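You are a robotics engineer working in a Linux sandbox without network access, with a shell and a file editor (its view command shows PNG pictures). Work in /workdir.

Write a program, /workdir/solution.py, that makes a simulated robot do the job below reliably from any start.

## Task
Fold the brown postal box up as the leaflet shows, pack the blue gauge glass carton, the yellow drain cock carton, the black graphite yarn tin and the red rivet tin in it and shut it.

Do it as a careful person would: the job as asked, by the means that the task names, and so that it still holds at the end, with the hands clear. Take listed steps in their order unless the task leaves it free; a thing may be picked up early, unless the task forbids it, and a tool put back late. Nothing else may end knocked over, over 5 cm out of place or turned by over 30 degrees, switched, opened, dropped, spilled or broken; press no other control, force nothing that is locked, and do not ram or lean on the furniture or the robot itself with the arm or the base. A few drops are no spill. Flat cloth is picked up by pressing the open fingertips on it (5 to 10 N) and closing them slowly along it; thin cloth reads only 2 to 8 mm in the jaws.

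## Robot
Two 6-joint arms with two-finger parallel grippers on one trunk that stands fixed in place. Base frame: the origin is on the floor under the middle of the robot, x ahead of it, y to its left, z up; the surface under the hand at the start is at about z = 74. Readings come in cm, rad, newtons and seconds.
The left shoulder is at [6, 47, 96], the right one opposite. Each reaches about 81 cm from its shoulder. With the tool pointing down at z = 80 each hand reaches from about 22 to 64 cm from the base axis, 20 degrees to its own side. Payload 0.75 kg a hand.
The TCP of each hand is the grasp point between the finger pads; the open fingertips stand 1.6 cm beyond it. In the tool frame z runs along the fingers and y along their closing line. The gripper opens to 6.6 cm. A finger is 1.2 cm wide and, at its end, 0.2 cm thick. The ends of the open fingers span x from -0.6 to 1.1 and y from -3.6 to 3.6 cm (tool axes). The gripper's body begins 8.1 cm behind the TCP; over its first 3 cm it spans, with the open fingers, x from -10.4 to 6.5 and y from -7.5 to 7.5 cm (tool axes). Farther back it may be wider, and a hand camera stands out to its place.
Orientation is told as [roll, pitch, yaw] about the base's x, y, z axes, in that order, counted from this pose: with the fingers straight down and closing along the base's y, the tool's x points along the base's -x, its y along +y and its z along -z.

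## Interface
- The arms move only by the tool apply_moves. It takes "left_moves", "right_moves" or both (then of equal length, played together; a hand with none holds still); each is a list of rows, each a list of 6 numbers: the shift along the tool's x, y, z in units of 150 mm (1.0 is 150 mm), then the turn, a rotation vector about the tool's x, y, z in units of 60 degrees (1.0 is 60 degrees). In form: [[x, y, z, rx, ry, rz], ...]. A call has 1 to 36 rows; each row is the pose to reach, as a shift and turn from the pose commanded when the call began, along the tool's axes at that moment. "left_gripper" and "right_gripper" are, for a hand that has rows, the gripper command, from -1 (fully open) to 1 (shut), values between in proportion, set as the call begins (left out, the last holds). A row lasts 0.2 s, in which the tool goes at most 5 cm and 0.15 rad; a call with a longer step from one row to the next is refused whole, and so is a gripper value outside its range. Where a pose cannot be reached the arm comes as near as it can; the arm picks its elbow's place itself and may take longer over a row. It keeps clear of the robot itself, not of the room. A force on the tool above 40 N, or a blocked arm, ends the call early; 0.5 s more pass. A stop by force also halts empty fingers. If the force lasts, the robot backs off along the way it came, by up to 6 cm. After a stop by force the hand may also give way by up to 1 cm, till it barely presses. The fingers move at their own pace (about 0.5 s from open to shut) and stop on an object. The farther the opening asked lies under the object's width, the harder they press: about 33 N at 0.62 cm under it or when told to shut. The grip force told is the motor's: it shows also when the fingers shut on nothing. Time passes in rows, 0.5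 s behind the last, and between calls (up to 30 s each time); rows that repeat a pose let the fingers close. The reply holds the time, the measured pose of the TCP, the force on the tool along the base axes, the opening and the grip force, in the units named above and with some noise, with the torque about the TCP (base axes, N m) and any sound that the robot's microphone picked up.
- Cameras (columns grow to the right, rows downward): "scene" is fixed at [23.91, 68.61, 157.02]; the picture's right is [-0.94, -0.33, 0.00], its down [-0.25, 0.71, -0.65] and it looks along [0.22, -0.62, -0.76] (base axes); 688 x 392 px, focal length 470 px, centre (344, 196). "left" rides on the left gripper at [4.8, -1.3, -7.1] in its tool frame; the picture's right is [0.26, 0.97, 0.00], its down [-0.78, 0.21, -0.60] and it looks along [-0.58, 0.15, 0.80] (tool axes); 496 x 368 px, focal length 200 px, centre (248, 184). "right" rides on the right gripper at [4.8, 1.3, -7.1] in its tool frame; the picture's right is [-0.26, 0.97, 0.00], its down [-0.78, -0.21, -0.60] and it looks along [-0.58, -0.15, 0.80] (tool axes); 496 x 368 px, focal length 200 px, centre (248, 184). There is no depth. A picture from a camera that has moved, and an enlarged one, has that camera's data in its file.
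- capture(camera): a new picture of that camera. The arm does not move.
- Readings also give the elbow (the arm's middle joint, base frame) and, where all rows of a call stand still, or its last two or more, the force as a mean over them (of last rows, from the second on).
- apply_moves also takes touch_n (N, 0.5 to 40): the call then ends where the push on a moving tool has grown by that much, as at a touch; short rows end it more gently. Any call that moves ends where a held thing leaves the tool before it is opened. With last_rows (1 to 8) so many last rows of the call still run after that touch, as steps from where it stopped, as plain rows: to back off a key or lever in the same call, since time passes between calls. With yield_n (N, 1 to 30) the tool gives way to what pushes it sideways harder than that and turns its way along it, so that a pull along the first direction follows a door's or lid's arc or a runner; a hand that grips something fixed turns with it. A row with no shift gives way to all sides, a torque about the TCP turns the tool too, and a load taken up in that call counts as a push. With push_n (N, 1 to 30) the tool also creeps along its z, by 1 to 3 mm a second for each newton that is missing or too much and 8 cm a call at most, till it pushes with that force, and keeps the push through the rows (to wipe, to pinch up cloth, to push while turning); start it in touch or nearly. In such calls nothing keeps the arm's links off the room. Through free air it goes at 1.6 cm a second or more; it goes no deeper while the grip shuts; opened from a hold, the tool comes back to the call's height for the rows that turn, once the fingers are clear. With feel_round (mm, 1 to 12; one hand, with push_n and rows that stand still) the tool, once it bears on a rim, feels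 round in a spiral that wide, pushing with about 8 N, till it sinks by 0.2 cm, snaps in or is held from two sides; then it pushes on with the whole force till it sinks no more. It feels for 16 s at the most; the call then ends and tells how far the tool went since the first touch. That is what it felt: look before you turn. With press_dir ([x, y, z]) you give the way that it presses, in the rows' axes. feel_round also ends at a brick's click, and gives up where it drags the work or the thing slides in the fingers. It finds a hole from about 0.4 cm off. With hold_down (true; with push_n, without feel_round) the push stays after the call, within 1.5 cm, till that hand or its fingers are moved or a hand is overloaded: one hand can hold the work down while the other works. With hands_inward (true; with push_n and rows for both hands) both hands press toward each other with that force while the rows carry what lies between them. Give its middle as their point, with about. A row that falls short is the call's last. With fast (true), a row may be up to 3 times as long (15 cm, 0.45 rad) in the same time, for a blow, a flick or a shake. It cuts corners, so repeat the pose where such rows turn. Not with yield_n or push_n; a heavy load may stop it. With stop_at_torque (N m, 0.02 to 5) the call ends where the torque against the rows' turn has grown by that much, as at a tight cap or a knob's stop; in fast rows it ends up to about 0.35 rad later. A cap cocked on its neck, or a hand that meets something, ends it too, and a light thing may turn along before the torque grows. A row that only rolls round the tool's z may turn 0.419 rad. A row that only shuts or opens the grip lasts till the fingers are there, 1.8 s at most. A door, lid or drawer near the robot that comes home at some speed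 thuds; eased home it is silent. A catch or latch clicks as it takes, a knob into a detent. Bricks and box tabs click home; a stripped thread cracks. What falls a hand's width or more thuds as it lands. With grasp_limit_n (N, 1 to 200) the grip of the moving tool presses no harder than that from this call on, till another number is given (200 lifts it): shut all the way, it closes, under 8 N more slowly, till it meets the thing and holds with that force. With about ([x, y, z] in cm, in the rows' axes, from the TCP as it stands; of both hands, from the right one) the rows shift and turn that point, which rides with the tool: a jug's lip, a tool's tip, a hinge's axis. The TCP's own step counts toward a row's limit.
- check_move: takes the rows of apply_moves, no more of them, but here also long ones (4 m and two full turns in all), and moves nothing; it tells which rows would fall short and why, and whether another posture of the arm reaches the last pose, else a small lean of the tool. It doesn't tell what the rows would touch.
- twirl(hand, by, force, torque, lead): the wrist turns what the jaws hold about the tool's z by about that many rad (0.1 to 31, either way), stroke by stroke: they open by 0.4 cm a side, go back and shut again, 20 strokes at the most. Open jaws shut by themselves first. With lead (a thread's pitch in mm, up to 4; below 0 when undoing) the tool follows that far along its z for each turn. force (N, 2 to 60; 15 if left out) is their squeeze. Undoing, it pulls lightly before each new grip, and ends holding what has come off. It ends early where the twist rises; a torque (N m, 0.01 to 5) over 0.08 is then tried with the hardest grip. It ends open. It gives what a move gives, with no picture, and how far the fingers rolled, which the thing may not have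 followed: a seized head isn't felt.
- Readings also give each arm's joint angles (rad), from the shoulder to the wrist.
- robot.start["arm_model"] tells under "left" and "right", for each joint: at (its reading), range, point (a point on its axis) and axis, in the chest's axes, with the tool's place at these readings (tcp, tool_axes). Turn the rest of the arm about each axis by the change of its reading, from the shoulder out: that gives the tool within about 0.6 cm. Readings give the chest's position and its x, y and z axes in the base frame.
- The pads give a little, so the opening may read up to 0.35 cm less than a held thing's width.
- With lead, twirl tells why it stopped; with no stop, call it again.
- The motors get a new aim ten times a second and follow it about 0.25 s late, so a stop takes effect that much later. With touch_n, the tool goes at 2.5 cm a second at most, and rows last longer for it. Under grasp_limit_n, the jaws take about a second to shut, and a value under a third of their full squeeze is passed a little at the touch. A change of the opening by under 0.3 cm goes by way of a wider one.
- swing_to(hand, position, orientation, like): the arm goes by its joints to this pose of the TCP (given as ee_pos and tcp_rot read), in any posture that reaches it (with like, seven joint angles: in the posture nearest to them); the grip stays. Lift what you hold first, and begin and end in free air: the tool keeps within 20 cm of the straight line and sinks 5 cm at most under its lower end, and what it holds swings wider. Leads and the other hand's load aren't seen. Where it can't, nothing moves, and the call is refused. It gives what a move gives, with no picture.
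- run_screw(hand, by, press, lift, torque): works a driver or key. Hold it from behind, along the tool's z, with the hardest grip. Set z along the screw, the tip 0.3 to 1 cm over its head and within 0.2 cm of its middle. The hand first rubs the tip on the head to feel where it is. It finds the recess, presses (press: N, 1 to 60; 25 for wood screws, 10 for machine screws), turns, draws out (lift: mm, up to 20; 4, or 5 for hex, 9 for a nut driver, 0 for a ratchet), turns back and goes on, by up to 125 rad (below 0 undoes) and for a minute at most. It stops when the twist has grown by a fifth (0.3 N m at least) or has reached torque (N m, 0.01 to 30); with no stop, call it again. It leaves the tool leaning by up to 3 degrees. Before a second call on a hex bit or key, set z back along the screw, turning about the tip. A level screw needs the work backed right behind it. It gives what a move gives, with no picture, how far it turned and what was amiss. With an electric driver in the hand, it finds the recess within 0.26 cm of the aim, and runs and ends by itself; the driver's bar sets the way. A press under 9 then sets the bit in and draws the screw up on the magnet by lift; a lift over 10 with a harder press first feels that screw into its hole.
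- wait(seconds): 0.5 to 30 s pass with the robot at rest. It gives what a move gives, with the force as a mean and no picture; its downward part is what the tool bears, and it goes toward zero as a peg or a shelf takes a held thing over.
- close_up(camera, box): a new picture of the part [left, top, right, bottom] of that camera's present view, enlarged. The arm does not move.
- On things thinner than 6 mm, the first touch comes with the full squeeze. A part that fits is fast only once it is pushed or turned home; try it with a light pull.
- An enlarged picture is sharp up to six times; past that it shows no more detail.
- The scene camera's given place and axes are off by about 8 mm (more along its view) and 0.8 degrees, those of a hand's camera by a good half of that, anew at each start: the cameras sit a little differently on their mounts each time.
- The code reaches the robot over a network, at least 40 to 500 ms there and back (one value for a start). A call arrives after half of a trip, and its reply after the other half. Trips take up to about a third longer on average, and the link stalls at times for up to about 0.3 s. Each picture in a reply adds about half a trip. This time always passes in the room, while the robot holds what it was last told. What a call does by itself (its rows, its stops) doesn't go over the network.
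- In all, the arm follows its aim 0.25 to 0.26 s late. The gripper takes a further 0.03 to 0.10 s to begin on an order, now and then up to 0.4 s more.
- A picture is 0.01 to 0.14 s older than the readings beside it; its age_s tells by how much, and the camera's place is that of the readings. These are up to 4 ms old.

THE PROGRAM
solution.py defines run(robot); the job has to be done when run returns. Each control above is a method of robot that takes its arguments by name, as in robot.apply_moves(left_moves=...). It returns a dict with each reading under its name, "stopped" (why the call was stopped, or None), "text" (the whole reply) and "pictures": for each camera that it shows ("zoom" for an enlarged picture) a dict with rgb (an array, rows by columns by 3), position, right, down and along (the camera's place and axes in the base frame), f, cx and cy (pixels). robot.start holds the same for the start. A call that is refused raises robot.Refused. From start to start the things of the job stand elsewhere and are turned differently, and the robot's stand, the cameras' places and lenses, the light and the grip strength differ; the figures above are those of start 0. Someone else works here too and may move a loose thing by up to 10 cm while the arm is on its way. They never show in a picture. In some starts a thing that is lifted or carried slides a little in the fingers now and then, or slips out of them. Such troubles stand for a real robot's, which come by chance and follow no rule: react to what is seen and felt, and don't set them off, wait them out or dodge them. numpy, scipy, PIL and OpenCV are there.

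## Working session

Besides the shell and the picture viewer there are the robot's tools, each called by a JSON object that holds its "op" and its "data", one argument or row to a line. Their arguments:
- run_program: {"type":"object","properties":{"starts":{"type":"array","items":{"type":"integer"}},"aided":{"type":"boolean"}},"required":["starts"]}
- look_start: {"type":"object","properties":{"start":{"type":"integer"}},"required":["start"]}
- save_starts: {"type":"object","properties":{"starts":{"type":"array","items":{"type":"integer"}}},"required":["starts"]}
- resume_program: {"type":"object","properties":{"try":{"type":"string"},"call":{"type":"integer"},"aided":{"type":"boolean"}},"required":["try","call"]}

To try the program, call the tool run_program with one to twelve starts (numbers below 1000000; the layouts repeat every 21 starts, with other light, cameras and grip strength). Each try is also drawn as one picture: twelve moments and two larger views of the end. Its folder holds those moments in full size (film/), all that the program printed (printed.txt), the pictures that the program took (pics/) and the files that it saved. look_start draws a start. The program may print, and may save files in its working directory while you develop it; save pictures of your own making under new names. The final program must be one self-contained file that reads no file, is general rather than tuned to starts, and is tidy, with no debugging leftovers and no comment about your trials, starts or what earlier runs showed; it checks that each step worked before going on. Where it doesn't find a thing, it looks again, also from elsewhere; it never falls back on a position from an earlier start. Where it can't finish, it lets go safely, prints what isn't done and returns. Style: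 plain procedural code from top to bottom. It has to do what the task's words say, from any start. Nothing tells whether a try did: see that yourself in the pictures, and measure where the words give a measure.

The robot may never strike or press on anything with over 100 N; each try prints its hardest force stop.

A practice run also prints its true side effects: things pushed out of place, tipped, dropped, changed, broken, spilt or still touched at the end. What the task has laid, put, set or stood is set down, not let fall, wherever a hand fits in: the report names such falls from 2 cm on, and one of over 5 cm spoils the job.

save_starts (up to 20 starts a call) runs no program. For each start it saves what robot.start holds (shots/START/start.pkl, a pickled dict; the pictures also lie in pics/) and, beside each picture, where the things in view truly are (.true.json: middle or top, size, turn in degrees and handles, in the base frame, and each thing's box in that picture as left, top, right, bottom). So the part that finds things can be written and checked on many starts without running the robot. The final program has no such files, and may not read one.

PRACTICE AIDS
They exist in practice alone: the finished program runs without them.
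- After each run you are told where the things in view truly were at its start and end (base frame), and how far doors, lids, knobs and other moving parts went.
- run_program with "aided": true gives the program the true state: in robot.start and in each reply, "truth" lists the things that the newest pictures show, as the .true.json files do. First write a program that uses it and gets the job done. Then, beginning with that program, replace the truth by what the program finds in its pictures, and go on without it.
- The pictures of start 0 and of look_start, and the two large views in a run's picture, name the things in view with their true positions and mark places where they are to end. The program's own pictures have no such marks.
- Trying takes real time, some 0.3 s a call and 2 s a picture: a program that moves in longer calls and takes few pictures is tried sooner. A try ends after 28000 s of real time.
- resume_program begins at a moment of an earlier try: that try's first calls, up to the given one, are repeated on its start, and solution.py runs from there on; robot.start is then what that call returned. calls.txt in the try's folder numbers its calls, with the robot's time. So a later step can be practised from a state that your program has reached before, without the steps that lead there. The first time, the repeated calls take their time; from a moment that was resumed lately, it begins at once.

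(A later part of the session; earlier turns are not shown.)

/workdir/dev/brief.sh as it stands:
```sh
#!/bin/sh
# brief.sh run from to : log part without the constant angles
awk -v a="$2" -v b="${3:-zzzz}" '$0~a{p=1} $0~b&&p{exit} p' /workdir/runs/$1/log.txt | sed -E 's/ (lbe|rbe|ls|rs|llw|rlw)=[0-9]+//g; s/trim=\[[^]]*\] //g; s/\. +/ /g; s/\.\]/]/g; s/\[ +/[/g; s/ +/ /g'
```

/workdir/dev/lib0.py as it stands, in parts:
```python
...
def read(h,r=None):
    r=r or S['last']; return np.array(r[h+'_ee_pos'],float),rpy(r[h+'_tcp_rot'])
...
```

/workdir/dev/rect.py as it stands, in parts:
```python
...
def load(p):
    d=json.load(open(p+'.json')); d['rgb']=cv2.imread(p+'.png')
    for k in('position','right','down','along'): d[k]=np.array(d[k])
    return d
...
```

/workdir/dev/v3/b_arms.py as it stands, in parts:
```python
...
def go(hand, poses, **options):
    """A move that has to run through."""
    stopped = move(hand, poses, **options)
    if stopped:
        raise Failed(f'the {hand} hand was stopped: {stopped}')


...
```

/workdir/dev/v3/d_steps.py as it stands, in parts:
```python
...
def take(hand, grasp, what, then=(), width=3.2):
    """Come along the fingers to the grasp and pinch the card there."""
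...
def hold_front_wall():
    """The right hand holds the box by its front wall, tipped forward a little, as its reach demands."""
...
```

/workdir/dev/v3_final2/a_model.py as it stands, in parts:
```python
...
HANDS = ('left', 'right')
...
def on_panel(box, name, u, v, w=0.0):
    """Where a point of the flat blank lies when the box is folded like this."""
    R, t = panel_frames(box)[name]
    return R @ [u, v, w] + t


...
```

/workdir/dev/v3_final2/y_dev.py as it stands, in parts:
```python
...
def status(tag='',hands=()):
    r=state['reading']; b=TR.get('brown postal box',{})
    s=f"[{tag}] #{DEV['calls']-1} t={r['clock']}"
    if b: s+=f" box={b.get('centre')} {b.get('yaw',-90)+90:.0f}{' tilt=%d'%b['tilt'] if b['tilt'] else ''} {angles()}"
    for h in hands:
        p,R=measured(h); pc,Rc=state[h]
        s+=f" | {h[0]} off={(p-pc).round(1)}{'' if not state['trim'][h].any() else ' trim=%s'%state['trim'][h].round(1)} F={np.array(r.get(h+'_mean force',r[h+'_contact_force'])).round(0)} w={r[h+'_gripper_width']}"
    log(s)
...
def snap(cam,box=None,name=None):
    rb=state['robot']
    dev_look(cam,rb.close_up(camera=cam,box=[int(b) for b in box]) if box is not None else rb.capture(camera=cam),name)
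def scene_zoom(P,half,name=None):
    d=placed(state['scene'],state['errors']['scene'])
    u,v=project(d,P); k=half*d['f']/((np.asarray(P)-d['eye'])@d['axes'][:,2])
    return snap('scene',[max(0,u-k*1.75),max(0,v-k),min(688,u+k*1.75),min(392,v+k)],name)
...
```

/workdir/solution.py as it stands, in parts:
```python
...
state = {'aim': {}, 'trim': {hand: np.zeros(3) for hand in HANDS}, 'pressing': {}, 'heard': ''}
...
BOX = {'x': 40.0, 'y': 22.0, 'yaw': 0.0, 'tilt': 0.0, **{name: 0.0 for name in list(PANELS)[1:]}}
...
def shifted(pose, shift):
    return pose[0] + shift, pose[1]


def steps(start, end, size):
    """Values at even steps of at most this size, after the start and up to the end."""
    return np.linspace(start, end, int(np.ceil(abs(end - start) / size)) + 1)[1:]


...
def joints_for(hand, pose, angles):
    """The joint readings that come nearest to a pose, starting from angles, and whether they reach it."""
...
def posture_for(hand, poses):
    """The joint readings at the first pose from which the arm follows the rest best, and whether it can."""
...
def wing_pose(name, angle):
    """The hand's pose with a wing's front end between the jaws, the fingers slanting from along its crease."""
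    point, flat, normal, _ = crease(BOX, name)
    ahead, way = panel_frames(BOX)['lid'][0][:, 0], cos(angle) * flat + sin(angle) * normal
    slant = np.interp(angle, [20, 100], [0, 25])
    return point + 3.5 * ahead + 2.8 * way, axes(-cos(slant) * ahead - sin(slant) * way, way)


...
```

```bash
cd /workdir; grep -n "def press_wall_top" -A22 dev/v3_final2/d_steps.py; grep -n "def fold_front_wall" -A62 dev/v3_final2/d_steps.py | head -90
```

```text
466:def press_wall_top(hand, v):
467-    """Press the inner wall right down into its slots."""
468-    U, tip = box_axes(BOX)[1], box_point(BOX, -6.85, v, 5.2)
469-    pose = tip_pose(tip, axes(leaning(U, lean_for(hand, tip, U) if hand == 'right' else -6), -U))
470-    swing(hand, shifted(pose, 7 * Z))
471-    go(hand, shifted(pose, 1.5 * Z), step=1.5, width=0, hold=1)
472-    trim(hand)
473-    go(hand, shifted(pose, 0.2 * Z), hold=1)
474-    bear_down(hand, 20, 9)
475-    status('pressed', [hand])  #DEV
476-    let_go(hand, 12)
477-
478-
479-def fold_front_wall():
480-    """Raise the front wall, roll the inner wall over the ears, and press it down till it clicks."""
481-    raise_front_wall()
482-    roll_inner_wall()
483-    squeeze_front_wall()
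484-    hold_box(WALL_FOLDED)
485-    for _ in range(3):
486-        press_wall_top('right', 5.5)
487-        if 'click' in state['heard']:
488-            break
479:def fold_front_wall():
480-    """Raise the front wall, roll the inner wall over the ears, and press it down till it clicks."""
481-    raise_front_wall()
482-    roll_inner_wall()
483-    squeeze_front_wall()
484-    hold_box(WALL_FOLDED)
485-    for _ in range(3):
486-        press_wall_top('right', 5.5)
487-        if 'click' in state['heard']:
488-            break
489-        take('right', pusher(at(-7.2, 1.4), 0, 0, 12), 'front wall', width=3.0)
490-        status('pinched', ['right'])  #DEV
491-        release('right', 3.0)
492-    BOX.update(WALL_FOLDED)
493-    release('left', 2.2)
494-    park('right')
495-
496-
497-# ---------------------------------------------------------------- back wall, wings and tuck flap
498-
499-PACKING_PLACE = {'x': 38.5, 'y': 15.5, 'yaw': 90.0}
500-
501-
502-def front_grasp(box):
503-    """The right hand's pose with the finished front wall between its jaws."""
504-    _, V, up = panel_frames(box)['base'][0].T
505-    return tip_pose(on_panel(box, 'base', -7.33, 4, 1.6), axes(-cos(12) * up - sin(12) * V, V))
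506-
507-
508-def hold_front_wall():
509-    """The right hand holds the box by its front wall, tipped forward a little, as its reach demands."""
510-    if BOX['tilt'] == 0 or not holds_card('right'):
511-        tilt = max(12, lean_for('right', box_point(BOX, -7.33, 8.5, 1.6), box_axes(BOX)[1]) + 2)
512-        take('right', front_grasp({**BOX, 'tilt': tilt}), 'front wall', width=4.5)
513-        BOX.update(PACKING_PLACE, tilt=11.0)
514-        go('right', front_grasp({**BOX, 'tilt': 12}), step=1, hold=1)
515-
516-
517-def raise_back_wall():
518-    """The right hand tips the box forward, so that the left gets under the lid and pushes the back wall up."""
519-    hold_front_wall()
520-    _, U, V = box_axes(BOX)
521-
522-    def behind(radius, angle, tilt, lean=60):
523-        tip = on_panel({**BOX, 'tilt': tilt, 'back wall': angle, 'lid': 0}, 'lid', 7.66 + radius, 3, -0.3)
524-        return tip_pose(tip, axes(leaning(-U, lean), V))
525-
526-    go('right', front_grasp({**BOX, 'tilt': 20}), hold=1)
527-    under = behind(17, -15, 20)
528-    swing('left', shifted(under, 11 * U + 20 * Z), [under, behind(7, 95, 12, 50)])
529-    go('left', [shifted(under, 11 * U + 3 * Z), shifted(under, 8 * U), under], step=3, width=0)
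530-    BOX['back wall'] = 39.0
531-    go('left', [behind(17, angle, 20) for angle in (0, 15, 30, 40)], step=2.5)
532-    go('left', behind(13, 62, 12), step=2, other=front_grasp({**BOX, 'tilt': 12}))
533-    status('rising', HANDS)  #DEV
534-    path = [behind(radius, angle, 12, 55) for radius, angle in ((10, 74), (7.5, 86), (6.5, 100))]
535-    go('left', path, step=1.2, hold=2)
536-    status('upright', HANDS)  #DEV
537-    path = [behind(radius, angle, 12) for radius, angle in ((12, 70), (17, 50), (21, 35), (28, 30))]
538-    go('left', path + [shifted(path[-1], 10 * Z)], step=2.5)
539-
540-
541-def wing_pose(name, angle):
```

```bash
cd /workdir; for s in 47 49 23 31 46; do echo "== $s"; sh dev/brief.sh 121_start$s "--- fold the front wall" "--- raise the back" | grep -E "squeezed|astride|seated|new hold|click|reopened|FAILED" | sed 's/| l [^|]*|/|/; s/lfe=[0-9]* //; s/rfe=[0-9]* //' | cut -c1-130 | head -14; done
```

```text
== 47
[squeezed] #224 t=470.0 box=[37.9, 15.9, 74.1] 93 fw=89 wt=95 iw=65 | r off=[0.1 0.4 0.4] F=[0 -2 6] w=2.09
[astride -7.0 12] #225 t=472.6 box=[37.1, 16.4, 74.9] 95 tilt=6 fw=89 wt=94 iw=66 | r off=[-0.6 0.9 0.7] F=[-1 -2 11] w=2.19
[astride -7.1 25] #226 t=475.3 box=[37.2, 16.3, 76.1] 96 tilt=15 fw=90 wt=87 iw=74 | r off=[-0.4 0.8 0.9] F=[-3 -6 10] w=2.48
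[astride -7.3 25] #227 t=477.2 box=[37.3, 16.5, 76.2] 96 tilt=15 fw=90 wt=70 iw=110 | r off=[-0.2 0.5 0.7] F=[4 8 5] w=0.99
[astride -7.2 12] #228 t=479.9 box=[37.2, 16.2, 75.2] 94 tilt=7 fw=90 wt=69 iw=111 | r off=[-0.5 0.3 0.3] F=[-8 -17 1] w=0.82
[seated 0.97] #229 t=482.1 box=[37.3, 16.5, 75.2] 94 tilt=8 fw=90 wt=78 iw=102 | r off=[-0.4 0.6 -0 ] F=[2 7 10] w=0.85
 text ['heard: click, click']
[seated 0.94] #230 t=484.4 box=[37.3, 16.5, 75.2] 94 tilt=8 fw=90 wt=80 iw=100 | r off=[-0.3 0.6 -0.1] F=[-3 -4 16] w=0.87
== 49
[squeezed] #224 t=407.8 box=[38.3, 15.6, 74.1] 94 fw=90 wt=98 iw=58 | r off=[0.8 0.5 2.2] F=[-2 -7 18] w=1.66
[reopened] #225 t=409.2 box=[38.3, 15.6, 74.1] 94 fw=88 wt=96 iw=48 | r off=[0 0.6 1.1] F=[3 5 6] w=3.41
[squeezed] #226 t=410.8 box=[38.3, 15.6, 74.1] 94 fw=89 wt=96 iw=63 | r off=[0.1 0.5 0.9] F=[-5 -14 4] w=2.11
[astride -7.0 12] #227 t=413.2 box=[37.6, 16.1, 74.9] 95 tilt=6 fw=89 wt=96 iw=63 | r off=[-0.5 1 1.2] F=[3 9 11] w=2.18
[astride -7.1 25] #228 t=415.6 box=[37.9, 16.0, 76.2] 95 tilt=16 fw=90 wt=89 iw=70 | r off=[-0.1 0.9 1.5] F=[3 9 13] w=2.5
[astride -7.3 25] #229 t=417.3 box=[37.9, 15.8, 76.2] 95 tilt=15 fw=91 wt=87 iw=73 | r off=[-0.2 1 1.3] F=[-4 -10 10] w=2.46
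[astride -7.2 12] #230 t=419.7 box=[37.8, 16.1, 75.3] 95 tilt=8 fw=89 wt=71 iw=103 bw=-2 | r off=[-0.3 0.6 0.8] F=[-4 -9 5] w=1.31
[reopened] #231 t=421.2 box=[37.4, 14.9, 74.1] 90 fw=89 wt=71 iw=103 | r off=[-0.2 0.4 0.1] F=[-2 -3 4] w=3.39
[squeezed] #232 t=422.8 box=[37.8, 15.3, 74.2] 92 fw=90 wt=70 iw=108 | r off=[0.4 -0 -0.1] F=[-2 -10 1] w=1.03
[seated 0.49] #233 t=424.8 box=[37.8, 15.3, 74.1] 92 fw=90 wt=70 iw=108 | r off=[0.5 0 -0.4] F=[4 7 12] w=1.1
[seated 0.49] #234 t=426.8 box=[37.8, 15.3, 74.1] 92 fw=90 wt=70 iw=108 | r off=[0.5 0 -0.4] F=[2 3 17] w=1.1
[seated 0.49] #235 t=428.8 box=[37.8, 15.4, 74.1] 92 fw=90 wt=70 iw=108 | r off=[0.5 0 -0.4] F=[3 6 17] w=1.1
[seated 0.49] #236 t=430.8 box=[37.8, 15.4, 74.1] 92 fw=90 wt=70 iw=109 | r off=[0.5 0 -0.4] F=[-0 -2 16] w=1.11
[seated 0.48] #237 t=432.8 box=[37.8, 15.4, 74.1] 92 fw=90 wt=70 iw=109 | r off=[0.5 0 -0.4] F=[0 0 17] w=1.1
== 23
[squeezed] #224 t=473.5 box=[38.7, 15.5, 74.1] 93 fw=89 wt=96 iw=63 | r off=[-0.1 0.5 0.1] F=[1 0 3] w=2.32
[astride -7.0 12] #225 t=476.2 box=[37.9, 16.1, 74.8] 94 tilt=5 fw=89 wt=95 iw=65 | r off=[-0.7 0.9 0.5] F=[3 11 9] w=2.36
[astride -7.1 25] #226 t=478.9 box=[37.9, 16.0, 76.0] 95 tilt=14 fw=89 wt=93 iw=68 | r off=[-0.7 1 0.8] F=[4 12 12] w=2.55
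[astride -7.3 25] #227 t=480.9 box=[38.1, 16.1, 76.1] 95 tilt=14 fw=90 wt=70 iw=110 | r off=[-0.4 0.5 0.5] F=[-4 -9 10] w=0.91
[astride -7.2 12] #228 t=483.6 box=[38.1, 15.9, 75.1] 94 tilt=6 fw=90 wt=69 iw=111 | r off=[-0.6 0.3 0.1] F=[-5 -10 6] w=0.81
[seated 0.91] #229 t=485.9 box=[38.2, 16.2, 75.1] 94 tilt=7 fw=90 wt=73 iw=107 | r off=[-0.4 0.6 -0.1] F=[1 5 13] w=0.84
[seated 0.88] #230 t=488.1 box=[38.2, 16.2, 75.1] 94 tilt=7 fw=90 wt=76 iw=105 | r off=[-0.4 0.6 -0.1] F=[-2 -2 16] w=0.85
 text ['heard: click, click']
[seated 0.67] #231 t=490.4 box=[38.2, 16.2, 75.1] 94 tilt=7 fw=90 wt=81 iw=100 | r off=[-0.4 0.6 -0.3] F=[1 6 15] w=0.94
== 31
[squeezed] #241 t=437.1 box=[37.9, 15.0, 74.1] 92 fw=89 wt=94 iw=66 | r off=[0 0.3 0.6] F=[2 3 8] w=2.05
[astride -7.0 12] #242 t=439.6 box=[37.2, 15.8, 74.8] 94 tilt=5 fw=89 wt=93 iw=67 | r off=[-0.5 0.9 1 ] F=[-3 -7 9] w=2.1
[astride -7.1 25] #243 t=442.0 box=[37.6, 15.7, 76.1] 95 tilt=15 fw=90 wt=87 iw=74 bw=-2 | r off=[0.1 0.8 1.3] F=[1 0 12] w=2.33
[astride -7.3 25] #244 t=444.2 box=[37.7, 15.8, 76.1] 96 tilt=14 fw=90 wt=70 iw=110 bw=-2 | r off=[0.4 0.4 1.1] F=[-0 -4 9] w=1.04
[astride -7.2 12] #245 t=446.6 box=[37.4, 15.5, 75.1] 94 tilt=7 fw=90 wt=70 iw=110 bw=-2 | r off=[-0.2 0.3 0.5] F=[9 20 -1] w=0.83
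[seated 1.50] #246 t=448.7 box=[37.5, 15.6, 75.1] 94 tilt=7 fw=90 wt=70 iw=110 bw=-2 | r off=[-0.1 0.4 0.5] F=[4 10 11] w=0.83
[seated 1.51] #247 t=450.7 box=[37.5, 15.6, 75.1] 94 tilt=7 fw=90 wt=71 iw=109 bw=-2 | r off=[-0.1 0.4 0.5] F=[-1 -1 16] w=0.83
[seated 1.49] #248 t=452.7 box=[37.5, 15.6, 75.1] 94 tilt=7 fw=90 wt=71 iw=109 bw=-2 | r off=[-0.1 0.4 0.5] F=[-0 1 16] w=0.83
[seated 1.49] #249 t=454.7 box=[37.5, 15.7, 75.1] 94 tilt=7 fw=90 wt=71 iw=109 bw=-2 | r off=[-0.1 0.4 0.5] F=[0 2 16] w=0.83
[seated 1.49] #250 t=456.7 box=[37.5, 15.7, 75.1] 94 tilt=7 fw=90 wt=71 iw=109 bw=-2 | r off=[-0.1 0.5 0.5] F=[-2 -3 16] w=0.83
[new hold] #254 t=462.8 box=[37.5, 14.8, 74.2] 92 fw=90 wt=78 iw=103 | r off=[-0.4 -0.1 -0.6] F=[-2 -4 -2] w=0.9
[seated 1.54] #255 t=465.3 box=[37.5, 14.8, 74.1] 92 fw=90 wt=78 iw=102 | r off=[-0.3 -0.1 -0.6] F=[1 6 11] w=1.0
[seated 1.54] #256 t=467.3 box=[37.5, 14.8, 74.1] 92 fw=90 wt=79 iw=102 | r off=[-0.3 -0.1 -0.6] F=[-7 -12 16] w=1.01
[seated 1.54] #257 t=469.4 box=[37.5, 14.8, 74.1] 92 fw=90 wt=79 iw=101 | r off=[-0.3 -0.1 -0.6] F=[-8 -14 16] w=1.01
== 46
[squeezed] #225 t=411.0 box=[38.5, 15.8, 74.1] 94 fw=89 wt=93 iw=68 | r off=[-0.2 0.4 0 ] F=[-1 -3 3] w=2.31
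[astride -7.0 12] #226 t=413.4 box=[37.8, 16.3, 74.9] 95 tilt=6 fw=89 wt=92 iw=69 | r off=[-0.9 0.9 0.5] F=[-3 -6 9] w=2.35
[astride -7.1 25] #227 t=415.9 box=[37.9, 16.2, 76.0] 95 tilt=14 fw=90 wt=87 iw=75 | r off=[-0.7 0.9 0.9] F=[-0 2 15] w=2.41
[astride -7.3 25] #228 t=417.6 box=[38.1, 16.4, 76.1] 96 tilt=15 fw=90 wt=70 iw=110 | r off=[-0.3 0.5 0.7] F=[-4 -9 12] w=0.98
[astride -7.2 12] #229 t=420.0 box=[38.0, 16.3, 75.1] 95 tilt=7 fw=90 wt=70 iw=110 | r off=[-0.6 0.4 0.1] F=[-4 -8 5] w=0.82
[seated 1.03] #230 t=422.1 box=[38.1, 16.4, 75.1] 95 tilt=7 fw=90 wt=76 iw=105 | r off=[-0.5 0.5 0 ] F=[1 5 14] w=0.84
 text ['heard: click, click']
[seated 0.93] #231 t=424.1 box=[38.1, 16.4, 75.1] 95 tilt=7 fw=90 wt=80 iw=100 | r off=[-0.5 0.5 -0.1] F=[-2 -0 16] w=0.85
```

```bash
cd /workdir; sed -n 1,201p dev/v3/a_model.py | sed -n 1,110p
```

```text
"""Fold the postal box, pack the two cartons and the two tins in it, and shut it.

The blank is modelled as panels on creases, and found by fitting that model's outline to the pictures.
Views of the flat blank also tell how far the arms' readings and the cameras are off. Each fold is
followed by a look, and is done again if the pictures do not show it done. Lengths are in cm and
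angles in degrees, but for those of joints and rotation vectors.
"""
import cv2
import numpy as np
from scipy.spatial.transform import Rotation

HANDS = ('left', 'right')
OTHER = {'left': 'right', 'right': 'left'}
SHOULDER = {'left': np.array([6.0, 47.0, 96.0]), 'right': np.array([6.0, -47.0, 96.0])}
X, Y, Z = np.eye(3)
TOOL_DOWN = np.diag([-1.0, 1.0, -1.0])
BENCH = 74.0
BENCH_COLOUR = np.array([92.0, 112.0, 93.0])
BOARD = 75.0
BOARD_EDGE = 5.0  # the board with the things lies to the right of this y
CARD = 0.3


def mirrored(points):
    return [(u, -v) for u, v in points]


def both_halves(points):
    return points + mirrored(points)[::-1]


# The blank, flat, in cm: u runs from the front wall to the lid and v to the left.
# name: (parent, point on the crease, way from the crease to the free edge, outline)
SIDE = [(-7.4, 10.16), (-7.4, 14.95), (7.35, 14.95), (7.35, 10.16)]
FRONT_EAR = [(-7.33, 14.79), (-11.35, 14.79), (-13.3, 13.85), (-13.3, 10.47), (-7.33, 10.47)]
BACK_EAR = [(7.33, 14.74), (10.85, 14.74), (12.85, 13.72), (12.85, 10.45), (7.33, 10.45)]
WING = [(13.1, 9.72), (13.25, 10.43), (13.75, 11.23), (14.65, 12.05), (16.0, 12.88), (17.5, 13.61),
        (24.5, 13.61), (26.0, 9.72)]
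INNER_WALL = [(-13.14, 9.9), (-17.8, 9.64), (-17.8, 7.35), (-18.3, 7.1), (-18.3, 4.25), (-17.8, 4.0)]
PANELS = {
    'base': (None, (0, 0), (1, 0), both_halves([(-7.66, 10.16), (7.66, 10.16)])),
    'left side': ('base', (0, 10.16), (0, 1), SIDE),
    'right side': ('base', (0, -10.16), (0, -1), mirrored(SIDE)),
    'left front ear': ('left side', (-7.33, 12.6), (-1, 0), FRONT_EAR),
    'right front ear': ('right side', (-7.33, -12.6), (-1, 0), mirrored(FRONT_EAR)),
    'left back ear': ('left side', (7.33, 12.6), (1, 0), BACK_EAR),
    'right back ear': ('right side', (7.33, -12.6), (1, 0), mirrored(BACK_EAR)),
    'front wall': ('base', (-7.66, 0), (-1, 0), both_halves([(-7.66, 10.25), (-12.47, 10.3)])),
    'wall top': ('front wall', (-12.47, 0), (-1, 0), both_halves([(-12.47, 9.9), (-13.14, 9.9)])),
    'inner wall': ('wall top', (-13.14, 0), (-1, 0), both_halves(INNER_WALL)),
    'back wall': ('base', (7.66, 0), (1, 0), both_halves([(7.66, 10.14), (12.47, 10.12)])),
    'lid': ('back wall', (12.47, 0), (1, 0), both_halves([(12.47, 9.72), (26.72, 9.72)])),
    'left lid wing': ('lid', (20.5, 9.72), (0, 1), WING),
    'right lid wing': ('lid', (20.5, -9.72), (0, -1), mirrored(WING)),
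    'tuck flap': ('lid', (26.72, 0), (1, 0), both_halves([(26.72, 9.15), (30.63, 7.97)])),
}

# The back wall, lid and tuck flap: shut, or sprung back from part of the way there.
LID_STANDS = (90, 90, 90), (46, 37, 62), (42, 15, 62), (32, 0, 62)

# name: (length, width, and the place u, v in the box). All are 2 cm tall; the tins are round.
ITEMS = {
    'yellow drain cock carton': (5.8, 3.8, 0.2, 5.9),
    'blue gauge glass carton': (7.4, 3.2, 0.2, -6.0),
    'red rivet tin': (4.2, 4.2, 3.2, -0.2),
    'black graphite yarn tin': (4.8, 4.8, -2.5, -0.2),
}

# How far off the readings may be: a camera's shift (cm) and turn (rad), an arm's shift and joint offsets.
HAND_SPREAD = np.array([0.4, 0.4, 0.6] + [0.008] * 3 + [0.6] * 3 + [0.008, 0.012, 0.001, 0.012, 0.05, 0.05, 0.05])
ERROR_SPREAD = {'left': HAND_SPREAD, 'right': HAND_SPREAD, 'scene': np.array([0.8, 0.8, 1.3] + [0.014] * 3)}

# How far a joint trails its command (rad), and per cm of lever: the friction under load, and the sag.
FRICTION = np.array([2, 0, 0, 0, 3, 3, 3]) * 1e-3
LOAD_FRICTION = np.array([0, 0.25, 0, 0.25, 0, 0, 0]) * 1e-3
SAG = np.array([0, 0.34, 0, 0.25, 0, 0, 0]) * 1e-3

# Each hand's goal pose (under its name) and command, the last readings, and the sounds heard.
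state = {'aim': {}, 'trim': {hand: np.zeros(3) for hand in HANDS}, 'pressing': {}, 'heard': ''}

# What is known of the box: x, y and yaw of its floor, its tilt forward, and each flap's angle.
# Until it has been seen, x and y are the middle of the part of the bench that is searched.
BOX = {'x': 40.0, 'y': 22.0, 'yaw': 0.0, 'tilt': 0.0, **{name: 0.0 for name in list(PANELS)[1:]}}


class Failed(Exception):
    """A step that could not be done."""


# ---------------------------------------------------------------- geometry

def unit(v):
    v = np.asarray(v, float)
    return v / np.linalg.norm(v)


def rotation(vector):
    return cv2.Rodrigues(np.asarray(vector, float))[0]


def turn(axis, degrees):
    return rotation(unit(axis) * np.radians(degrees))


def rotation_vector(R):
    return Rotation.from_matrix(R).as_rotvec()


def sin(degrees):
    return np.sin(np.radians(degrees))
```

```bash
cd /workdir; cat dev/v3/y_dev.py; cat dev/e_front.py; cat dev/mk3.sh; grep -n "^22[0-9]\|^23[0-2]" runs/121_start11/calls.txt | cut -c1-120
```

```text
import pickle, os, time
np.set_printoptions(precision=2,suppress=True,linewidth=200)
LOG=open('log.txt','w'); STATES={}; TR={}; DEV={'calls':0,'pics':0}
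def log(*a):
    print(*a,file=LOG); LOG.flush()
def short(k): return ''.join(w[0] for w in k.split()) if k!='lid' else k
def dev_note(r):
    DEV['calls']+=1
    seen=[]
    for o in r.get('truth',[]) or []:
        k=o['name'].replace('brown postal box ','').replace('lid flap','tuck flap'); TR[k]=o; seen.append(k)
    DEV['seen']=seen
def dev_row(hand,pose,angles,reached):
    if not reached: DEV['unreached']=pose[0]
def dev_moved(hand,goal,options):
    r=state['reading']
    if 'unreached' in DEV: log('  !! IK',hand,DEV.pop('unreached'),joints(hand))
    if r['stopped'] and 'touch_n' not in options: log('  !! STOP',hand,f"#{DEV['calls']-1}",r['stopped'][:100])
    p,R=measured(hand); e=np.linalg.norm(p-goal[0]); a=np.degrees(np.linalg.norm(rotation_vector(R.T@goal[1])))
    if not r['stopped'] and 'push_n' not in options and (e>1.5 or a>5): log(f'  !! short {hand} {p-goal[0]} {a:.0f}deg goal {goal[0]} #{DEV["calls"]-1}')
    odd=[l[:150] for l in r['text'].split('\n') if not l.startswith(('stop','left_','right_','clock','chest','left joints','right joints'))]
    if odd and odd!=DEV.get('odd'): log('  text',odd); DEV['odd']=odd
    if 0 and any(w in r['text'].lower() for w in('sound','click','thud')): log('  sound t=',r['clock'],[l for l in r['text'].split('\n') if any(w in l.lower() for w in('sound','click','thud'))])
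    keep()
def keep():
    STATES[state['reading']['clock']]=pickle.dumps((lean_state(),TR,DEV,BOX))
def save_states(): pickle.dump(STATES,open('states.pkl','wb'))
def dev_resume(robot,folder):
    st=pickle.load(open(folder+'/states.pkl','rb')); k=min(st,key=lambda c:abs(c-robot.start['clock']))
    a,b,c,d=pickle.loads(st[k]); BOX.update(d); state.update(a); TR.update(b); DEV.update(c); STATES.update({c:v for c,v in st.items() if c<=k}); log('resumed',k,robot.start['clock'])
    for h in HANDS:
        if h not in state['aim']: state['aim'][h]={'command':as_read(h,state[h],joints(h)),'drift':np.zeros(7)}
def angles(box=None):
    if box: return f"{box['x']:.1f} {box['y']:.1f} {box['yaw']:.1f} "+' '.join(f"{short(k)}={box[k]:.0f}" for k in PANELS if abs(box.get(k,0))>1.4)
    return ' '.join(f"{short(k)}={TR[k]['now']:.0f}" for k in PANELS if k in DEV['seen'] and 'now' in TR[k] and abs(TR[k]['now'])>1.4)
def status(tag='',hands=()):
    r=state['reading']; b=TR.get('brown postal box',{})
    s=f"[{tag}] #{DEV['calls']-1} t={r['clock']}"
    if b: s+=f" box={b.get('centre')} {b.get('yaw',-90)+90:.0f}{' tilt=%d'%b['tilt'] if b['tilt'] else ''} {angles()}"
    for h in hands:
        p,R=measured(h); pc,Rc=state[h]
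        s+=f" | {h[0]} off={(p-pc).round(1)}{'' if not state['trim'][h].any() else ' trim=%s'%state['trim'][h].round(1)} F={np.array(r.get(h+'_mean force',r[h+'_contact_force'])).round(0)} w={r[h+'_gripper_width']}"
    log(s)
def dev_look(camera,reply,name=None):
    dev_note(reply); DEV['pics']+=1
    pic=reply['pictures'].get(camera) or reply['pictures']['zoom']
    pickle.dump({'pic':pic,'cam':camera,'state':lean_state(),'box':dict(BOX),'reading':{k:v for k,v in state['reading'].items() if k not in('pictures','truth')},'truth':TR,'seen':DEV['seen']},open(f"{name or 'v%02d'%DEV['pics']}.pkl",'wb'))
    if name: cv2.imwrite(name+'.png',pic['rgb'][...,::-1])
def snap(cam,box=None,name=None):
    rb=state['robot']
    dev_look(cam,rb.close_up(camera=cam,box=[int(b) for b in box]) if box is not None else rb.capture(camera=cam),name)
def scene_zoom(P,half,name=None):
    d=placed(state['scene'],state['errors']['scene'])
    u,v=project(d,P); k=half*d['f']/((np.asarray(P)-d['eye'])@d['axes'][:,2])
    return snap('scene',[max(0,u-k*1.75),max(0,v-k),min(688,u+k*1.75),min(392,v+k)],name)
def true_box():
    b=TR['brown postal box']; box={'x':b['centre'][0],'y':b['centre'][1],'yaw':b['yaw']+90,'tilt':0}
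    for k in PANELS:
        if k!='base': box[k]=TR[k]['now'] if k in TR else 0.0
    if b['tilt']:
        box['tilt']=b['tilt']; U=box_axes(box)[1]; box=moved(box,7.8*(1-cos(b['tilt']))*U)
    if 'front wall' in DEV['seen'] and not b['tilt']:
        a=TR['front wall']['axis']; y=np.degrees(np.arctan2(-a[0],a[1]))
        if abs(y-box['yaw'])<1.2: box['yaw']=(y+box['yaw'])/2
    return box
def shot(name,half=16,u=3,v=0):
    scene_zoom(box_point(true_box(),u,v,4),half,name)
def true_look(lid=False):
    if lid:
        R,t=panel_frames(true_box())['lid']; scene_zoom(R@[22,0,0]+t,9)
    return true_box()

def lean_state():
    d={k:v for k,v in state.items() if k not in('robot','reading')}
    if 'scene' in d: d['scene']={k:(v if k not in('rgb','red','card','bench','evidence') else np.broadcast_to(np.uint8(0),(392,688))[:,:] if 0 else None) for k,v in d['scene'].items()}
    return d
def dev_checkpoint(what):
    keep(); save_states(); log(f"--- {what} t={state['reading']['clock']}")
def dev_located(box,views,flaps,share):
    s=f"   seen#{DEV['pics']} {box['x']:.1f} {box['y']:.1f} {box['yaw']:.1f} {share} "
    if TR:
        t=true_box(); s+=f"err={box['x']-t['x']:.1f},{box['y']-t['y']:.1f},{box['yaw']-t['yaw']:.1f} "+' '.join(f"{short(k)}={box[k]:.0f}/{t[k]:.0f}" for k in flaps)+(f" tilt={t['tilt']}" if t['tilt'] else '')
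    else: s+=' '.join(f"{short(k)}={box[k]:.0f}" for k in flaps)
    log(s)
    pickle.dump((dict(BOX),box,flaps,len(views)),open(f"loc{DEV['pics']:03d}.pkl",'wb'))
def dev_item(name,view,score,point,yaw):
    s=f"   item#{DEV['pics']} {name.split()[0]} {view['camera']} {score:.2f} {point.round(1)} {yaw:.0f}"
    if name in TR: s+=f" err={(point-TR[name]['centre']+Z).round(1)} {(yaw-TR[name]['yaw']+90)%180-90:.0f}"+(f" tilt={TR[name]['tilt']}" if TR[name]['tilt'] else '')
    log(s)
T0=time.time()
whole_run=run
def run(robot):
    try:
        if robot.start['clock']>0:
            state['robot']=robot; state['reading']=robot.start; dev_resume(robot,RESUME); dev_note(robot.start); DEV['calls']-=1
            body(robot)
        elif 'fresh' in globals(): begin(robot); fresh(robot)
        else: whole_run(robot)
    finally: save_states(); log('end',state['reading']['clock'],f'real={time.time()-T0:.0f}')
RESUME='/workdir/runs/111_start52'
def setup():
    st=pickle.load(open(RESUME+'/states.pkl','rb')); k=min(st,key=lambda c:abs(c-463.6))
    a,b,c,d=pickle.loads(st[k]); BOX.update(d); state.update(a)
    for h in HANDS: take_up(h)
    state['heard']=''
    BOX.update(x=37.2,y=15.1,yaw=90.9)
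def st2(tag):
    tip=fingertip('right')
    log(tag,' '.join(f"{short(k)}={TR[k]['now']:.1f}" for k in ('front wall','wall top','inner wall')),'tip',in_box(tip).round(2),round(tip[2]-BENCH,2),'w',opening('right'),'F',np.round(state['reading'].get('right_mean force',state['reading']['right_contact_force'])),state['heard'],TR['brown postal box']['centre'],TR['brown postal box']['tilt'])
def body(robot):
    setup()
    U=box_axes(BOX)[1]
    snap('scene')
    take('right', pusher(at(-7.2, 1.8), 0, 0, 12), 'front wall', width=3.0)
    st2('taken')
    for squeeze in (30,15,11,8):
        push('right', unit(-Z - 0.35 * U), 12, 6, width=0, grasp_limit_n=squeeze); st2(f'seat {squeeze}')
        if 'click' in state['heard']: return
    for squeeze in (15,11,8):
        push('right', unit(-Z - 0.35 * U), 22, 6, width=0, grasp_limit_n=squeeze); st2(f'seat hard {squeeze}')
        if 'click' in state['heard']: return
def body(robot):
    setup(); state['pressing']['left']=True
    snap('scene')
    take('right', pusher(at(-7.2, 1.4), 0, 0, 12), 'front wall', width=3.0)
    move("right",shifted(state["right"],1.0*Z),hold=2); release("right", 5.0); status("sprung")
    BOX.update(zip(FRONT, (52.0, 51.0, 62.0)))
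    clear_hands()
    sides = 'left side', 'right side'
    locate('front wall',*sides)
    try: fold_front_wall()
    except Failed as e: log('FAILED',e)
    status('end')
#!/bin/sh
cd /workdir/dev/v3; cat a_model.py b_arms.py c_vision.py d_steps.py e_pack.py y_dev.py ${1:-e.py} > /workdir/solution.py; python3 -m py_compile /workdir/solution.py
220:220 438.7 s apply_moves
221:221 440.9 s apply_moves
222:222 442.2 s apply_moves
223:223 443.5 s apply_moves
224:224 444.9 s apply_moves
225:225 446.8 s apply_moves
226:226 448.5 s apply_moves
227:227 451.1 s apply_moves
228:228 453.7 s apply_moves
229:229 455.5 s apply_moves
230:230 458.1 s apply_moves
231:231 460.3 s apply_moves
232:232 462.4 s apply_moves
```

```bash
cd /workdir; grep -v "!! short" runs/121_start46/log.txt | sed -n '/--- fold the left lid wing/,/--- press/p' | cut -c1-230 | head -40
```

```text
--- fold the left lid wing t=467.9
[left lid wing] #264 t=491.9 box=[39.0, 15.4, 75.6] 91 tilt=11 ls=90 lfe=90 rfe=90 lbe=91 fw=90 wt=81 iw=100 lid=-7 llw=149 tf=-31 | l off=[-0.3  0.2 -0.2] F=[-9.  3.  1.] w=0.41 | r off=[ 0.3 -0.1 -0.1] F=[-0. -3.  4.] w=0.84
   seen#48 38.5 15.5 88.8 201/1 err=-0.3,-0.1,-0.2 bw=36/37 llw=87/87 tf=-4/-2 tilt=10
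--- fold the right lid wing t=502.8
  !! STOP left #277 stopped in row 1 (left hand): the held thing left the tool; the commanded pose is now the measured o
FAILED the left hand was stopped: stopped in row 1 (left hand): the held thing left the tool; the commanded pose is now the measured one
   seen#50 37.5 10.7 90.3 269/0 err=-0.2,-0.1,0.3 bw=30/31 rlw=76/74 tf=-4/-11
--- fold the right lid wing t=538.1
[right lid wing] #298 t=564.5 box=[38.7, 15.4, 76.5] 89 tilt=13 ls=90 lfe=90 rfe=90 lbe=90 fw=90 wt=82 iw=99 lid=-11 rlw=139 tf=-17 | l off=[0.8 1.3 0. ] F=[4. 0. 4.] w=0.55 | r off=[-0.   0.1  0.3] F=[-4. -7.  8.] w=0.84
   seen#52 38.6 15.6 89.7 147/8 err=-0.2,0.1,0.7 bw=30/31 rlw=76/78 tf=-4/-9 tilt=11
--- fold the tuck flap t=576.2
[tuck] #309 t=590.2 box=[38.5, 15.4, 75.4] 90 tilt=10 ls=90 lfe=90 rfe=90 fw=90 wt=82 iw=99 llw=86 rlw=78 tf=120 | l off=[-0.1 -0.1 -0.2] F=[-5.  5.  3.] w=0.2 | r off=[-0.1  0.  -0.1] F=[-1. -2.  3.] w=0.85
   seen#54 38.5 15.6 90.0 263/3 err=-0.2,-0.0,-0.0 bw=32/31 tf=64/62
--- press the front wall home t=604.4
```

```bash
cd /workdir; for d in runs/121_* runs/10[0-9]_start* runs/9[0-9]_start*; do [ -f $d/log.txt ] && echo "$d $(grep -h '^\[right lid wing\]' $d/log.txt | grep -o 'rlw=[0-9]*\|l off=[^]]*\]\|w=0[0-9.]* |' | tr '\n' ' ') $(grep -h 'seen.*rlw=' $d/log.txt | grep -o 'rlw=[0-9/]*' | tr '\n' ' ') $(grep -h 'seen.*llw=' $d/log.txt | grep -o 'llw=[0-9/]*' | tr '\n' ' ')"; done | awk 'NF>1' | cut -c1-160 | head -50; grep -v "!! short" runs/121_start46/log.txt | sed -n '/--- shut/,$p' | sed 's/ls=90 //; s/lfe=90 //; s/rfe=90 //' | cut -c1-250 | head -24
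```

```text
runs/121_start23 rlw=147 l off=[0.3 0.7 0.2] w=0.45 |  rlw=87/86  llw=87/87 
runs/121_start31 rlw=150 l off=[0.2 0.5 0.1] w=0.41 |  rlw=87/87  llw=87/85 
runs/121_start46 rlw=139 l off=[0.8 1.3 0. ] w=0.55 |  rlw=76/74 rlw=76/78  llw=87/87 
runs/121_start47 rlw=147 l off=[0.3 0.6 0.3] w=0.48 |  rlw=86/85  llw=87/86 
runs/121_start49 rlw=149 l off=[0.1 0.4 0.2] w=0.48 |  rlw=87/86  llw=87/86 
runs/105_start44 rlw=146 l off=[0.4 0.7 0.1] w=0.5 |  rlw=87/85  llw=87/86 
--- shut the lid t=868.3
[wall up] #503 t=882.6 box=[38.4, 16.3, 74.1] 90 lbe=90 rbe=90 fw=89 wt=90 iw=89 bw=80 lid=4 llw=86 | l off=[-0.2  0.2 -0.3] F=[-6.  2.  5.] w=4.59 | r off=[ 0.2  0.1 -0. ] F=[-4. -6.  4.] w=0.02
[lowered] #504 t=886.7 box=[39.2, 15.8, 74.1] 88 lbe=100 rbe=100 fw=90 wt=90 iw=89 bw=91 lid=42 rlw=77 | l off=[1.2 1.1 1.2] F=[-9. 15. 17.] w=4.65 | r off=[ 0.8 -0.3 -0.1] F=[-2. -7.  6.] w=0.02
   contrast -25 -17 -1 -2 -2 -10 -2 -2 1 2 10 11 -26 -3 6 6 -1 -22 -7 -7 4 -2 -29
   lid 64.5 64.0 42.099999999999994
[pushed] #508 t=894.0 box=[39.2, 15.0, 74.1] 88 lbe=103 rbe=103 fw=89 wt=90 iw=89 bw=91 lid=41 llw=86 tf=62 | l off=[1.1 0.3 1.2] F=[-3.  6. 10.] w=4.67 | r off=[0.  0.1 0.1] F=[ -8. -11.   4.] w=0.02
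  !! STOP right #509 stopped in row 8 (left hand): the force on the tool passed its limit at 46 N (the readings are from 
  !! STOP left #509 stopped in row 8 (left hand): the force on the tool passed its limit at 46 N (the readings are from 
FAILED the right hand was stopped: stopped in row 8 (left hand): the force on the tool passed its limit at 46 N (the readings are from after the stop); the commanded pose is now the measured one
   seen#107 39.6 12.1 87.4 292/2 err=-0.2,0.1,-0.6 lid=28/21 bw=42/47
--- shut the lid t=910.1
[drawn] #525 t=918.4 box=[38.5, 15.6, 74.1] 90 ls=89 rs=89 lbe=91 rbe=90 fw=90 wt=89 iw=91 bw=46 | l off=[-0.2 -0.1 -0.1] F=[ 4. -8.  1.] w=0.85
   seen#109 38.3 15.6 88.7 257/6 err=-0.2,0.0,-1.3 bw=40/46
[wall up] #536 t=936.4 box=[38.6, 15.8, 74.1] 90 ls=89 lbe=91 rbe=90 fw=89 wt=88 iw=91 bw=88 lid=23 | l off=[-0.   0.4 -0.2] F=[-1.  3. -6.] w=4.64 | r off=[ 0.2  0.1 -0.1] F=[-4. -7.  5.] w=0.0
[lowered] #537 t=940.0 box=[39.5, 15.3, 74.1] 87 lbe=100 rbe=100 fw=90 wt=88 iw=91 bw=91 lid=42 rlw=76 | l off=[1.3 1.1 1.1] F=[-9. 14. 15.] w=4.64 | r off=[ 0.8 -0.3 -0.2] F=[-2. -7.  7.] w=0.0
   contrast -25 -21 -8 0 -9 -1 -1 -0 0 -0 -5 22 7 -11 1 6 5 -20 -13 -2 6 1 -27
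   lid 65.5 62.0 42.19999999999999
[pushed] #541 t=947.4 box=[39.3, 14.4, 74.1] 86 lbe=102 rbe=102 fw=89 wt=88 iw=91 bw=91 lid=41 llw=86 tf=62 | l off=[1.1 0.3 1.2] F=[-3.  4.  9.] w=4.66 | r off=[-0.1 -0.  -0. ] F=[ -7. -10.   5.] w=0.0
[entered] #542 t=949.9 box=[39.8, 13.6, 74.1] 87 ls=89 rbe=104 fw=89 wt=88 iw=91 bw=91 lid=42 llw=86 tf=62 | l off=[ 1.5 -0.1  2.6] F=[-11.  13.  33.] w=4.69 | r off=[-0.2  0.1 -0.2] F=[1. 0. 4.] w=0.0
  !! STOP right #543 stopped in row 3 (left hand): the force on the tool passed its limit at 45 N (the readings are from 
  !! STOP left #543 stopped in row 3 (left hand): the force on the tool passed its limit at 45 N (the readings are from 
FAILED the right hand was stopped: stopped in row 3 (left hand): the force on the tool passed its limit at 45 N (the readings are from after the stop); the commanded pose is now the measured one
   seen#112 39.8 13.0 85.3 156/71 err=-0.0,1.7,-1.7 lid=32/21 bw=46/47
   seen#114 39.6 11.4 85.8 444/2 err=-0.2,0.1,-1.0 lid=28/21 bw=42/47
```

```bash
cd /workdir; sed -n '/--- raise the back/,/--- fold the tuck/p' runs/121_start46/log.txt | sed 's/ls=90 //; s/lfe=90 //; s/rfe=90 //' | cut -c1-200 | head -30; sed -n '262,300p' runs/121_start46/calls.txt | tr '\n' ';' | sed 's/ s apply_moves/ am/g'; grep -h "calibrated" runs/121_start46/log.txt; ls runs/121_start46 runs/121_start46/film | head -40 | tr '\n' ' '
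```

```text
--- raise the back wall t=439.3
[rising] #252 t=457.6 box=[39.4, 15.0, 76.0] 90 tilt=14 fw=90 wt=82 iw=98 bw=48 lid=11 | l off=[ 0.1  0.3 -0.1] F=[1. 2. 4.] w=0.0 | r off=[ 0.5 -0.3 -0. ] F=[ -8. -18.   4.] w=0.84
[upright] #253 t=460.4 box=[39.4, 15.0, 75.4] 89 tilt=10 lbe=91 fw=90 wt=82 iw=99 bw=91 lid=7 | l off=[ 0.1  0.4 -0.1] F=[-7.  6.  7.] w=0.0 | r off=[ 0.5 -0.4 -0.1] F=[ -6. -15.   4.] w=0.85
   seen#46 38.8 15.4 89.3 177/2 err=-0.3,0.0,-0.7 bw=39/38 tilt=12
--- fold the left lid wing t=467.9
[left lid wing] #264 t=491.9 box=[39.0, 15.4, 75.6] 91 tilt=11 lbe=91 fw=90 wt=81 iw=100 lid=-7 llw=149 tf=-31 | l off=[-0.3  0.2 -0.2] F=[-9.  3.  1.] w=0.41 | r off=[ 0.3 -0.1 -0.1] F=[-0. -3.  4.] 
   seen#48 38.5 15.5 88.8 201/1 err=-0.3,-0.1,-0.2 bw=36/37 llw=87/87 tf=-4/-2 tilt=10
--- fold the right lid wing t=502.8
  !! STOP left #277 stopped in row 1 (left hand): the held thing left the tool; the commanded pose is now the measured o
FAILED the left hand was stopped: stopped in row 1 (left hand): the held thing left the tool; the commanded pose is now the measured one
   seen#50 37.5 10.7 90.3 269/0 err=-0.2,-0.1,0.3 bw=30/31 rlw=76/74 tf=-4/-11
--- fold the right lid wing t=538.1
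  !! short left [0.72 1.41 0.09] 9deg goal [45.52 34.7  88.36] #297
  !! short left [0.76 1.31 0.01] 9deg goal [45.52 34.7  88.36] #298
[right lid wing] #298 t=564.5 box=[38.7, 15.4, 76.5] 89 tilt=13 lbe=90 fw=90 wt=82 iw=99 lid=-11 rlw=139 tf=-17 | l off=[0.8 1.3 0. ] F=[4. 0. 4.] w=0.55 | r off=[-0.   0.1  0.3] F=[-4. -7.  8.] w=0.8
   seen#52 38.6 15.6 89.7 147/8 err=-0.2,0.1,0.7 bw=30/31 rlw=76/78 tf=-4/-9 tilt=11
--- fold the tuck flap t=576.2
262 483.0 am;263 486.6 am;264 491.9 am;265 497.2 am;266 498.6 am;267 500.1 am;268 501.7 s swing_to;269 502.8 s wait;270 503.0 s capture;271 503.2 s close_up;272 506.9 s swing_to;273 509.3 am;274 511.1 am;275 519.0 am;276 522.7 am;277 523.5 am;278 524.8 am;279 526.4 am;280 527.7 am;281 529.5 s swing_to;282 531.0 am;283 532.4 am;284 533.7 am;285 535.6 s swing_to;286 536.9 s swing_to;287 538.1 s wait;288 538.2 s capture;289 538.4 s close_up;290 540.5 s swing_to;291 542.9 am;292 544.6 am;293 546.4 am;294 548.5 s swing_to;295 550.9 am;296 552.8 am;297 559.2 am;298 564.5 am;299 569.8 am;300 571.7 am;calibrated 35.1 18.2 -35.0  [150, 120, 119, 101, 97, 104, 115, 107, 123, 123, 145, 133, 97, 134, 117, 149]
runs/121_start46: calls.txt film film.png loc018.pkl loc020.pkl loc022.pkl loc024.pkl loc026.pkl loc028.pkl loc030.pkl loc032.pkl loc034.pkl loc036.pkl loc038.pkl loc040.pkl loc042.pkl loc044.pkl loc046.pkl loc048.pkl loc050.pkl loc052.pkl loc054.pkl loc056.pkl loc066.pkl loc071.pkl loc077.pkl loc082.pkl loc088.pkl loc093.pkl loc099.pkl loc104.pkl loc107.pkl loc109.pkl loc112.pkl loc114.pkl loc116.pkl loc119.pkl loc121.pkl loc124.pkl 
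```

```bash
cd /workdir; cat > /tmp/j.py <<'EOF'
import pickle,sys,numpy as np
src=open('/workdir/solution.py').read().split('import pickle, os, time')[0]
exec(src)
np.set_printoptions(precision=2,suppress=True,linewidth=200)
def dev_row(*a): pass
def log(*a): print(*a)
for run,t in (('121_start46',503.2),('121_start46',546.4),('121_start47',None),('121_start23',None)):
    st=pickle.load(open(f'/workdir/runs/{run}/states.pkl','rb'))
    if t is None:
        import re
        t=float(re.search(r'fold the right lid wing t=([\d.]+)',open(f'/workdir/runs/{run}/log.txt').read()).group(1))
    k=min(st,key=lambda c:abs(c-t))
    a,b,c,d=pickle.loads(st[k]); BOX.update(d); state.update(a)
    name='right lid wing'
    path=[wing_pose(name,a) for a in steps(BOX[name],165,7)]
    grasp=wing_pose(name,BOX[name]); far=shifted(grasp,-9*grasp[1][:,2])
    q,ok=posture_for('left',[far,grasp,*path])
    print(run,k,ok,BOX['back wall'],BOX['tilt'],BOX['yaw'],state['errors']['left'][9:])
    for i,p in enumerate([grasp]+path):
        q,ok=joints_for('left',p,q)
        if i%4==0 or i==len(path): print('  ',q,ok)
print(state['arms']['left']['range'].T)
EOF
python3 /tmp/j.py
```

```text
121_start46 502.8 True 36.0 11.0 88.81845094100548 [-0.01 -0.    0.    0.    0.05  0.02 -0.03]
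   [0.   0.51 0.   1.62 0.78 1.16 2.75] True
   [0.03 0.5  0.   1.59 0.74 1.2  2.33] True
   [0.09 0.49 0.   1.53 0.58 1.26 2.  ] True
   [0.17 0.39 0.   1.61 0.41 1.14 1.68] True
   [0.23 0.25 0.   1.83 0.34 0.87 1.29] True
   [0.19 0.15 0.   2.05 0.59 0.61 0.6 ] True
   [ 0.1   0.14  0.    2.2   1.11  0.56 -0.41] True
121_start46 546.4 True 30.0 11.0 90.0 [-0.01 -0.    0.    0.    0.05  0.02 -0.03]
   [0.08 0.42 0.   1.65 0.57 1.16 1.62] True
   [0.14 0.27 0.   1.84 0.47 0.9  1.25] True
   [0.12 0.18 0.   2.06 0.73 0.66 0.57] True
   [ 0.04  0.17  0.    2.22  1.21  0.62 -0.39] True
   [ 0.01  0.18  0.    2.25  1.32  0.65 -0.63] True
121_start47 571.4 True 36.0 11.0 89.80804935124058 [ 0.01  0.    0.    0.   -0.03 -0.    0.03]
   [-0.03  0.5   0.    1.62  0.85  1.19  2.69] True
   [-0.    0.5   0.    1.59  0.82  1.23  2.27] True
   [0.06 0.48 0.   1.53 0.65 1.28 1.94] True
   [0.14 0.38 0.   1.61 0.48 1.16 1.61] True
   [0.2  0.24 0.   1.83 0.41 0.89 1.23] True
   [0.16 0.14 0.   2.05 0.67 0.64 0.53] True
   [ 0.06  0.14  0.    2.2   1.19  0.59 -0.47] True
121_start23 578.2 True 36.0 11.0 89.70175168498183 [ 0.01  0.    0.   -0.01  0.    0.03 -0.07]
   [-0.02  0.5   0.    1.63  0.83  1.15  2.8 ] True
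   [0.01 0.49 0.   1.6  0.79 1.19 2.38] True
   [0.07 0.48 0.   1.53 0.63 1.25 2.05] True
   [0.16 0.38 0.   1.61 0.45 1.13 1.73] True
   [0.21 0.24 0.   1.83 0.38 0.86 1.35] True
   [0.18 0.14 0.   2.05 0.63 0.6  0.66] True
   [ 0.08  0.13  0.    2.2   1.15  0.55 -0.35] True
[[-3.05 -1.82  0.    0.03 -3.05 -1.83 -3.05]
 [ 3.05  1.22  0.    3.11  3.05  2.2   3.05]]
```

```bash
cd /workdir; cat > dev/v3/e.py <<'EOF'
RESUME='/workdir/runs/121_start46'
def body(robot):
    name='right lid wing'
    hold_front_wall()
    path = [wing_pose(name, angle) for angle in steps(BOX[name], 165, 7)]
    take('left', wing_pose(name, BOX[name]), name, path, 6.0)
    snap('left',name='w_taken')
    status('taken',HANDS)
    for a,b in ((0,60),(60,100),(100,130),(130,150),(150,165)):
        go('left', [wing_pose(name, angle) for angle in steps(a, b, 7)], hold=2)
        snap('left',name=f'w_l{b}')
        scene_zoom(on_panel(BOX,'lid',24,0),14,f'w_s{b}')
        status(f'at {b}',HANDS)
EOF
sh dev/mk3.sh
```

```text
(no output)
```

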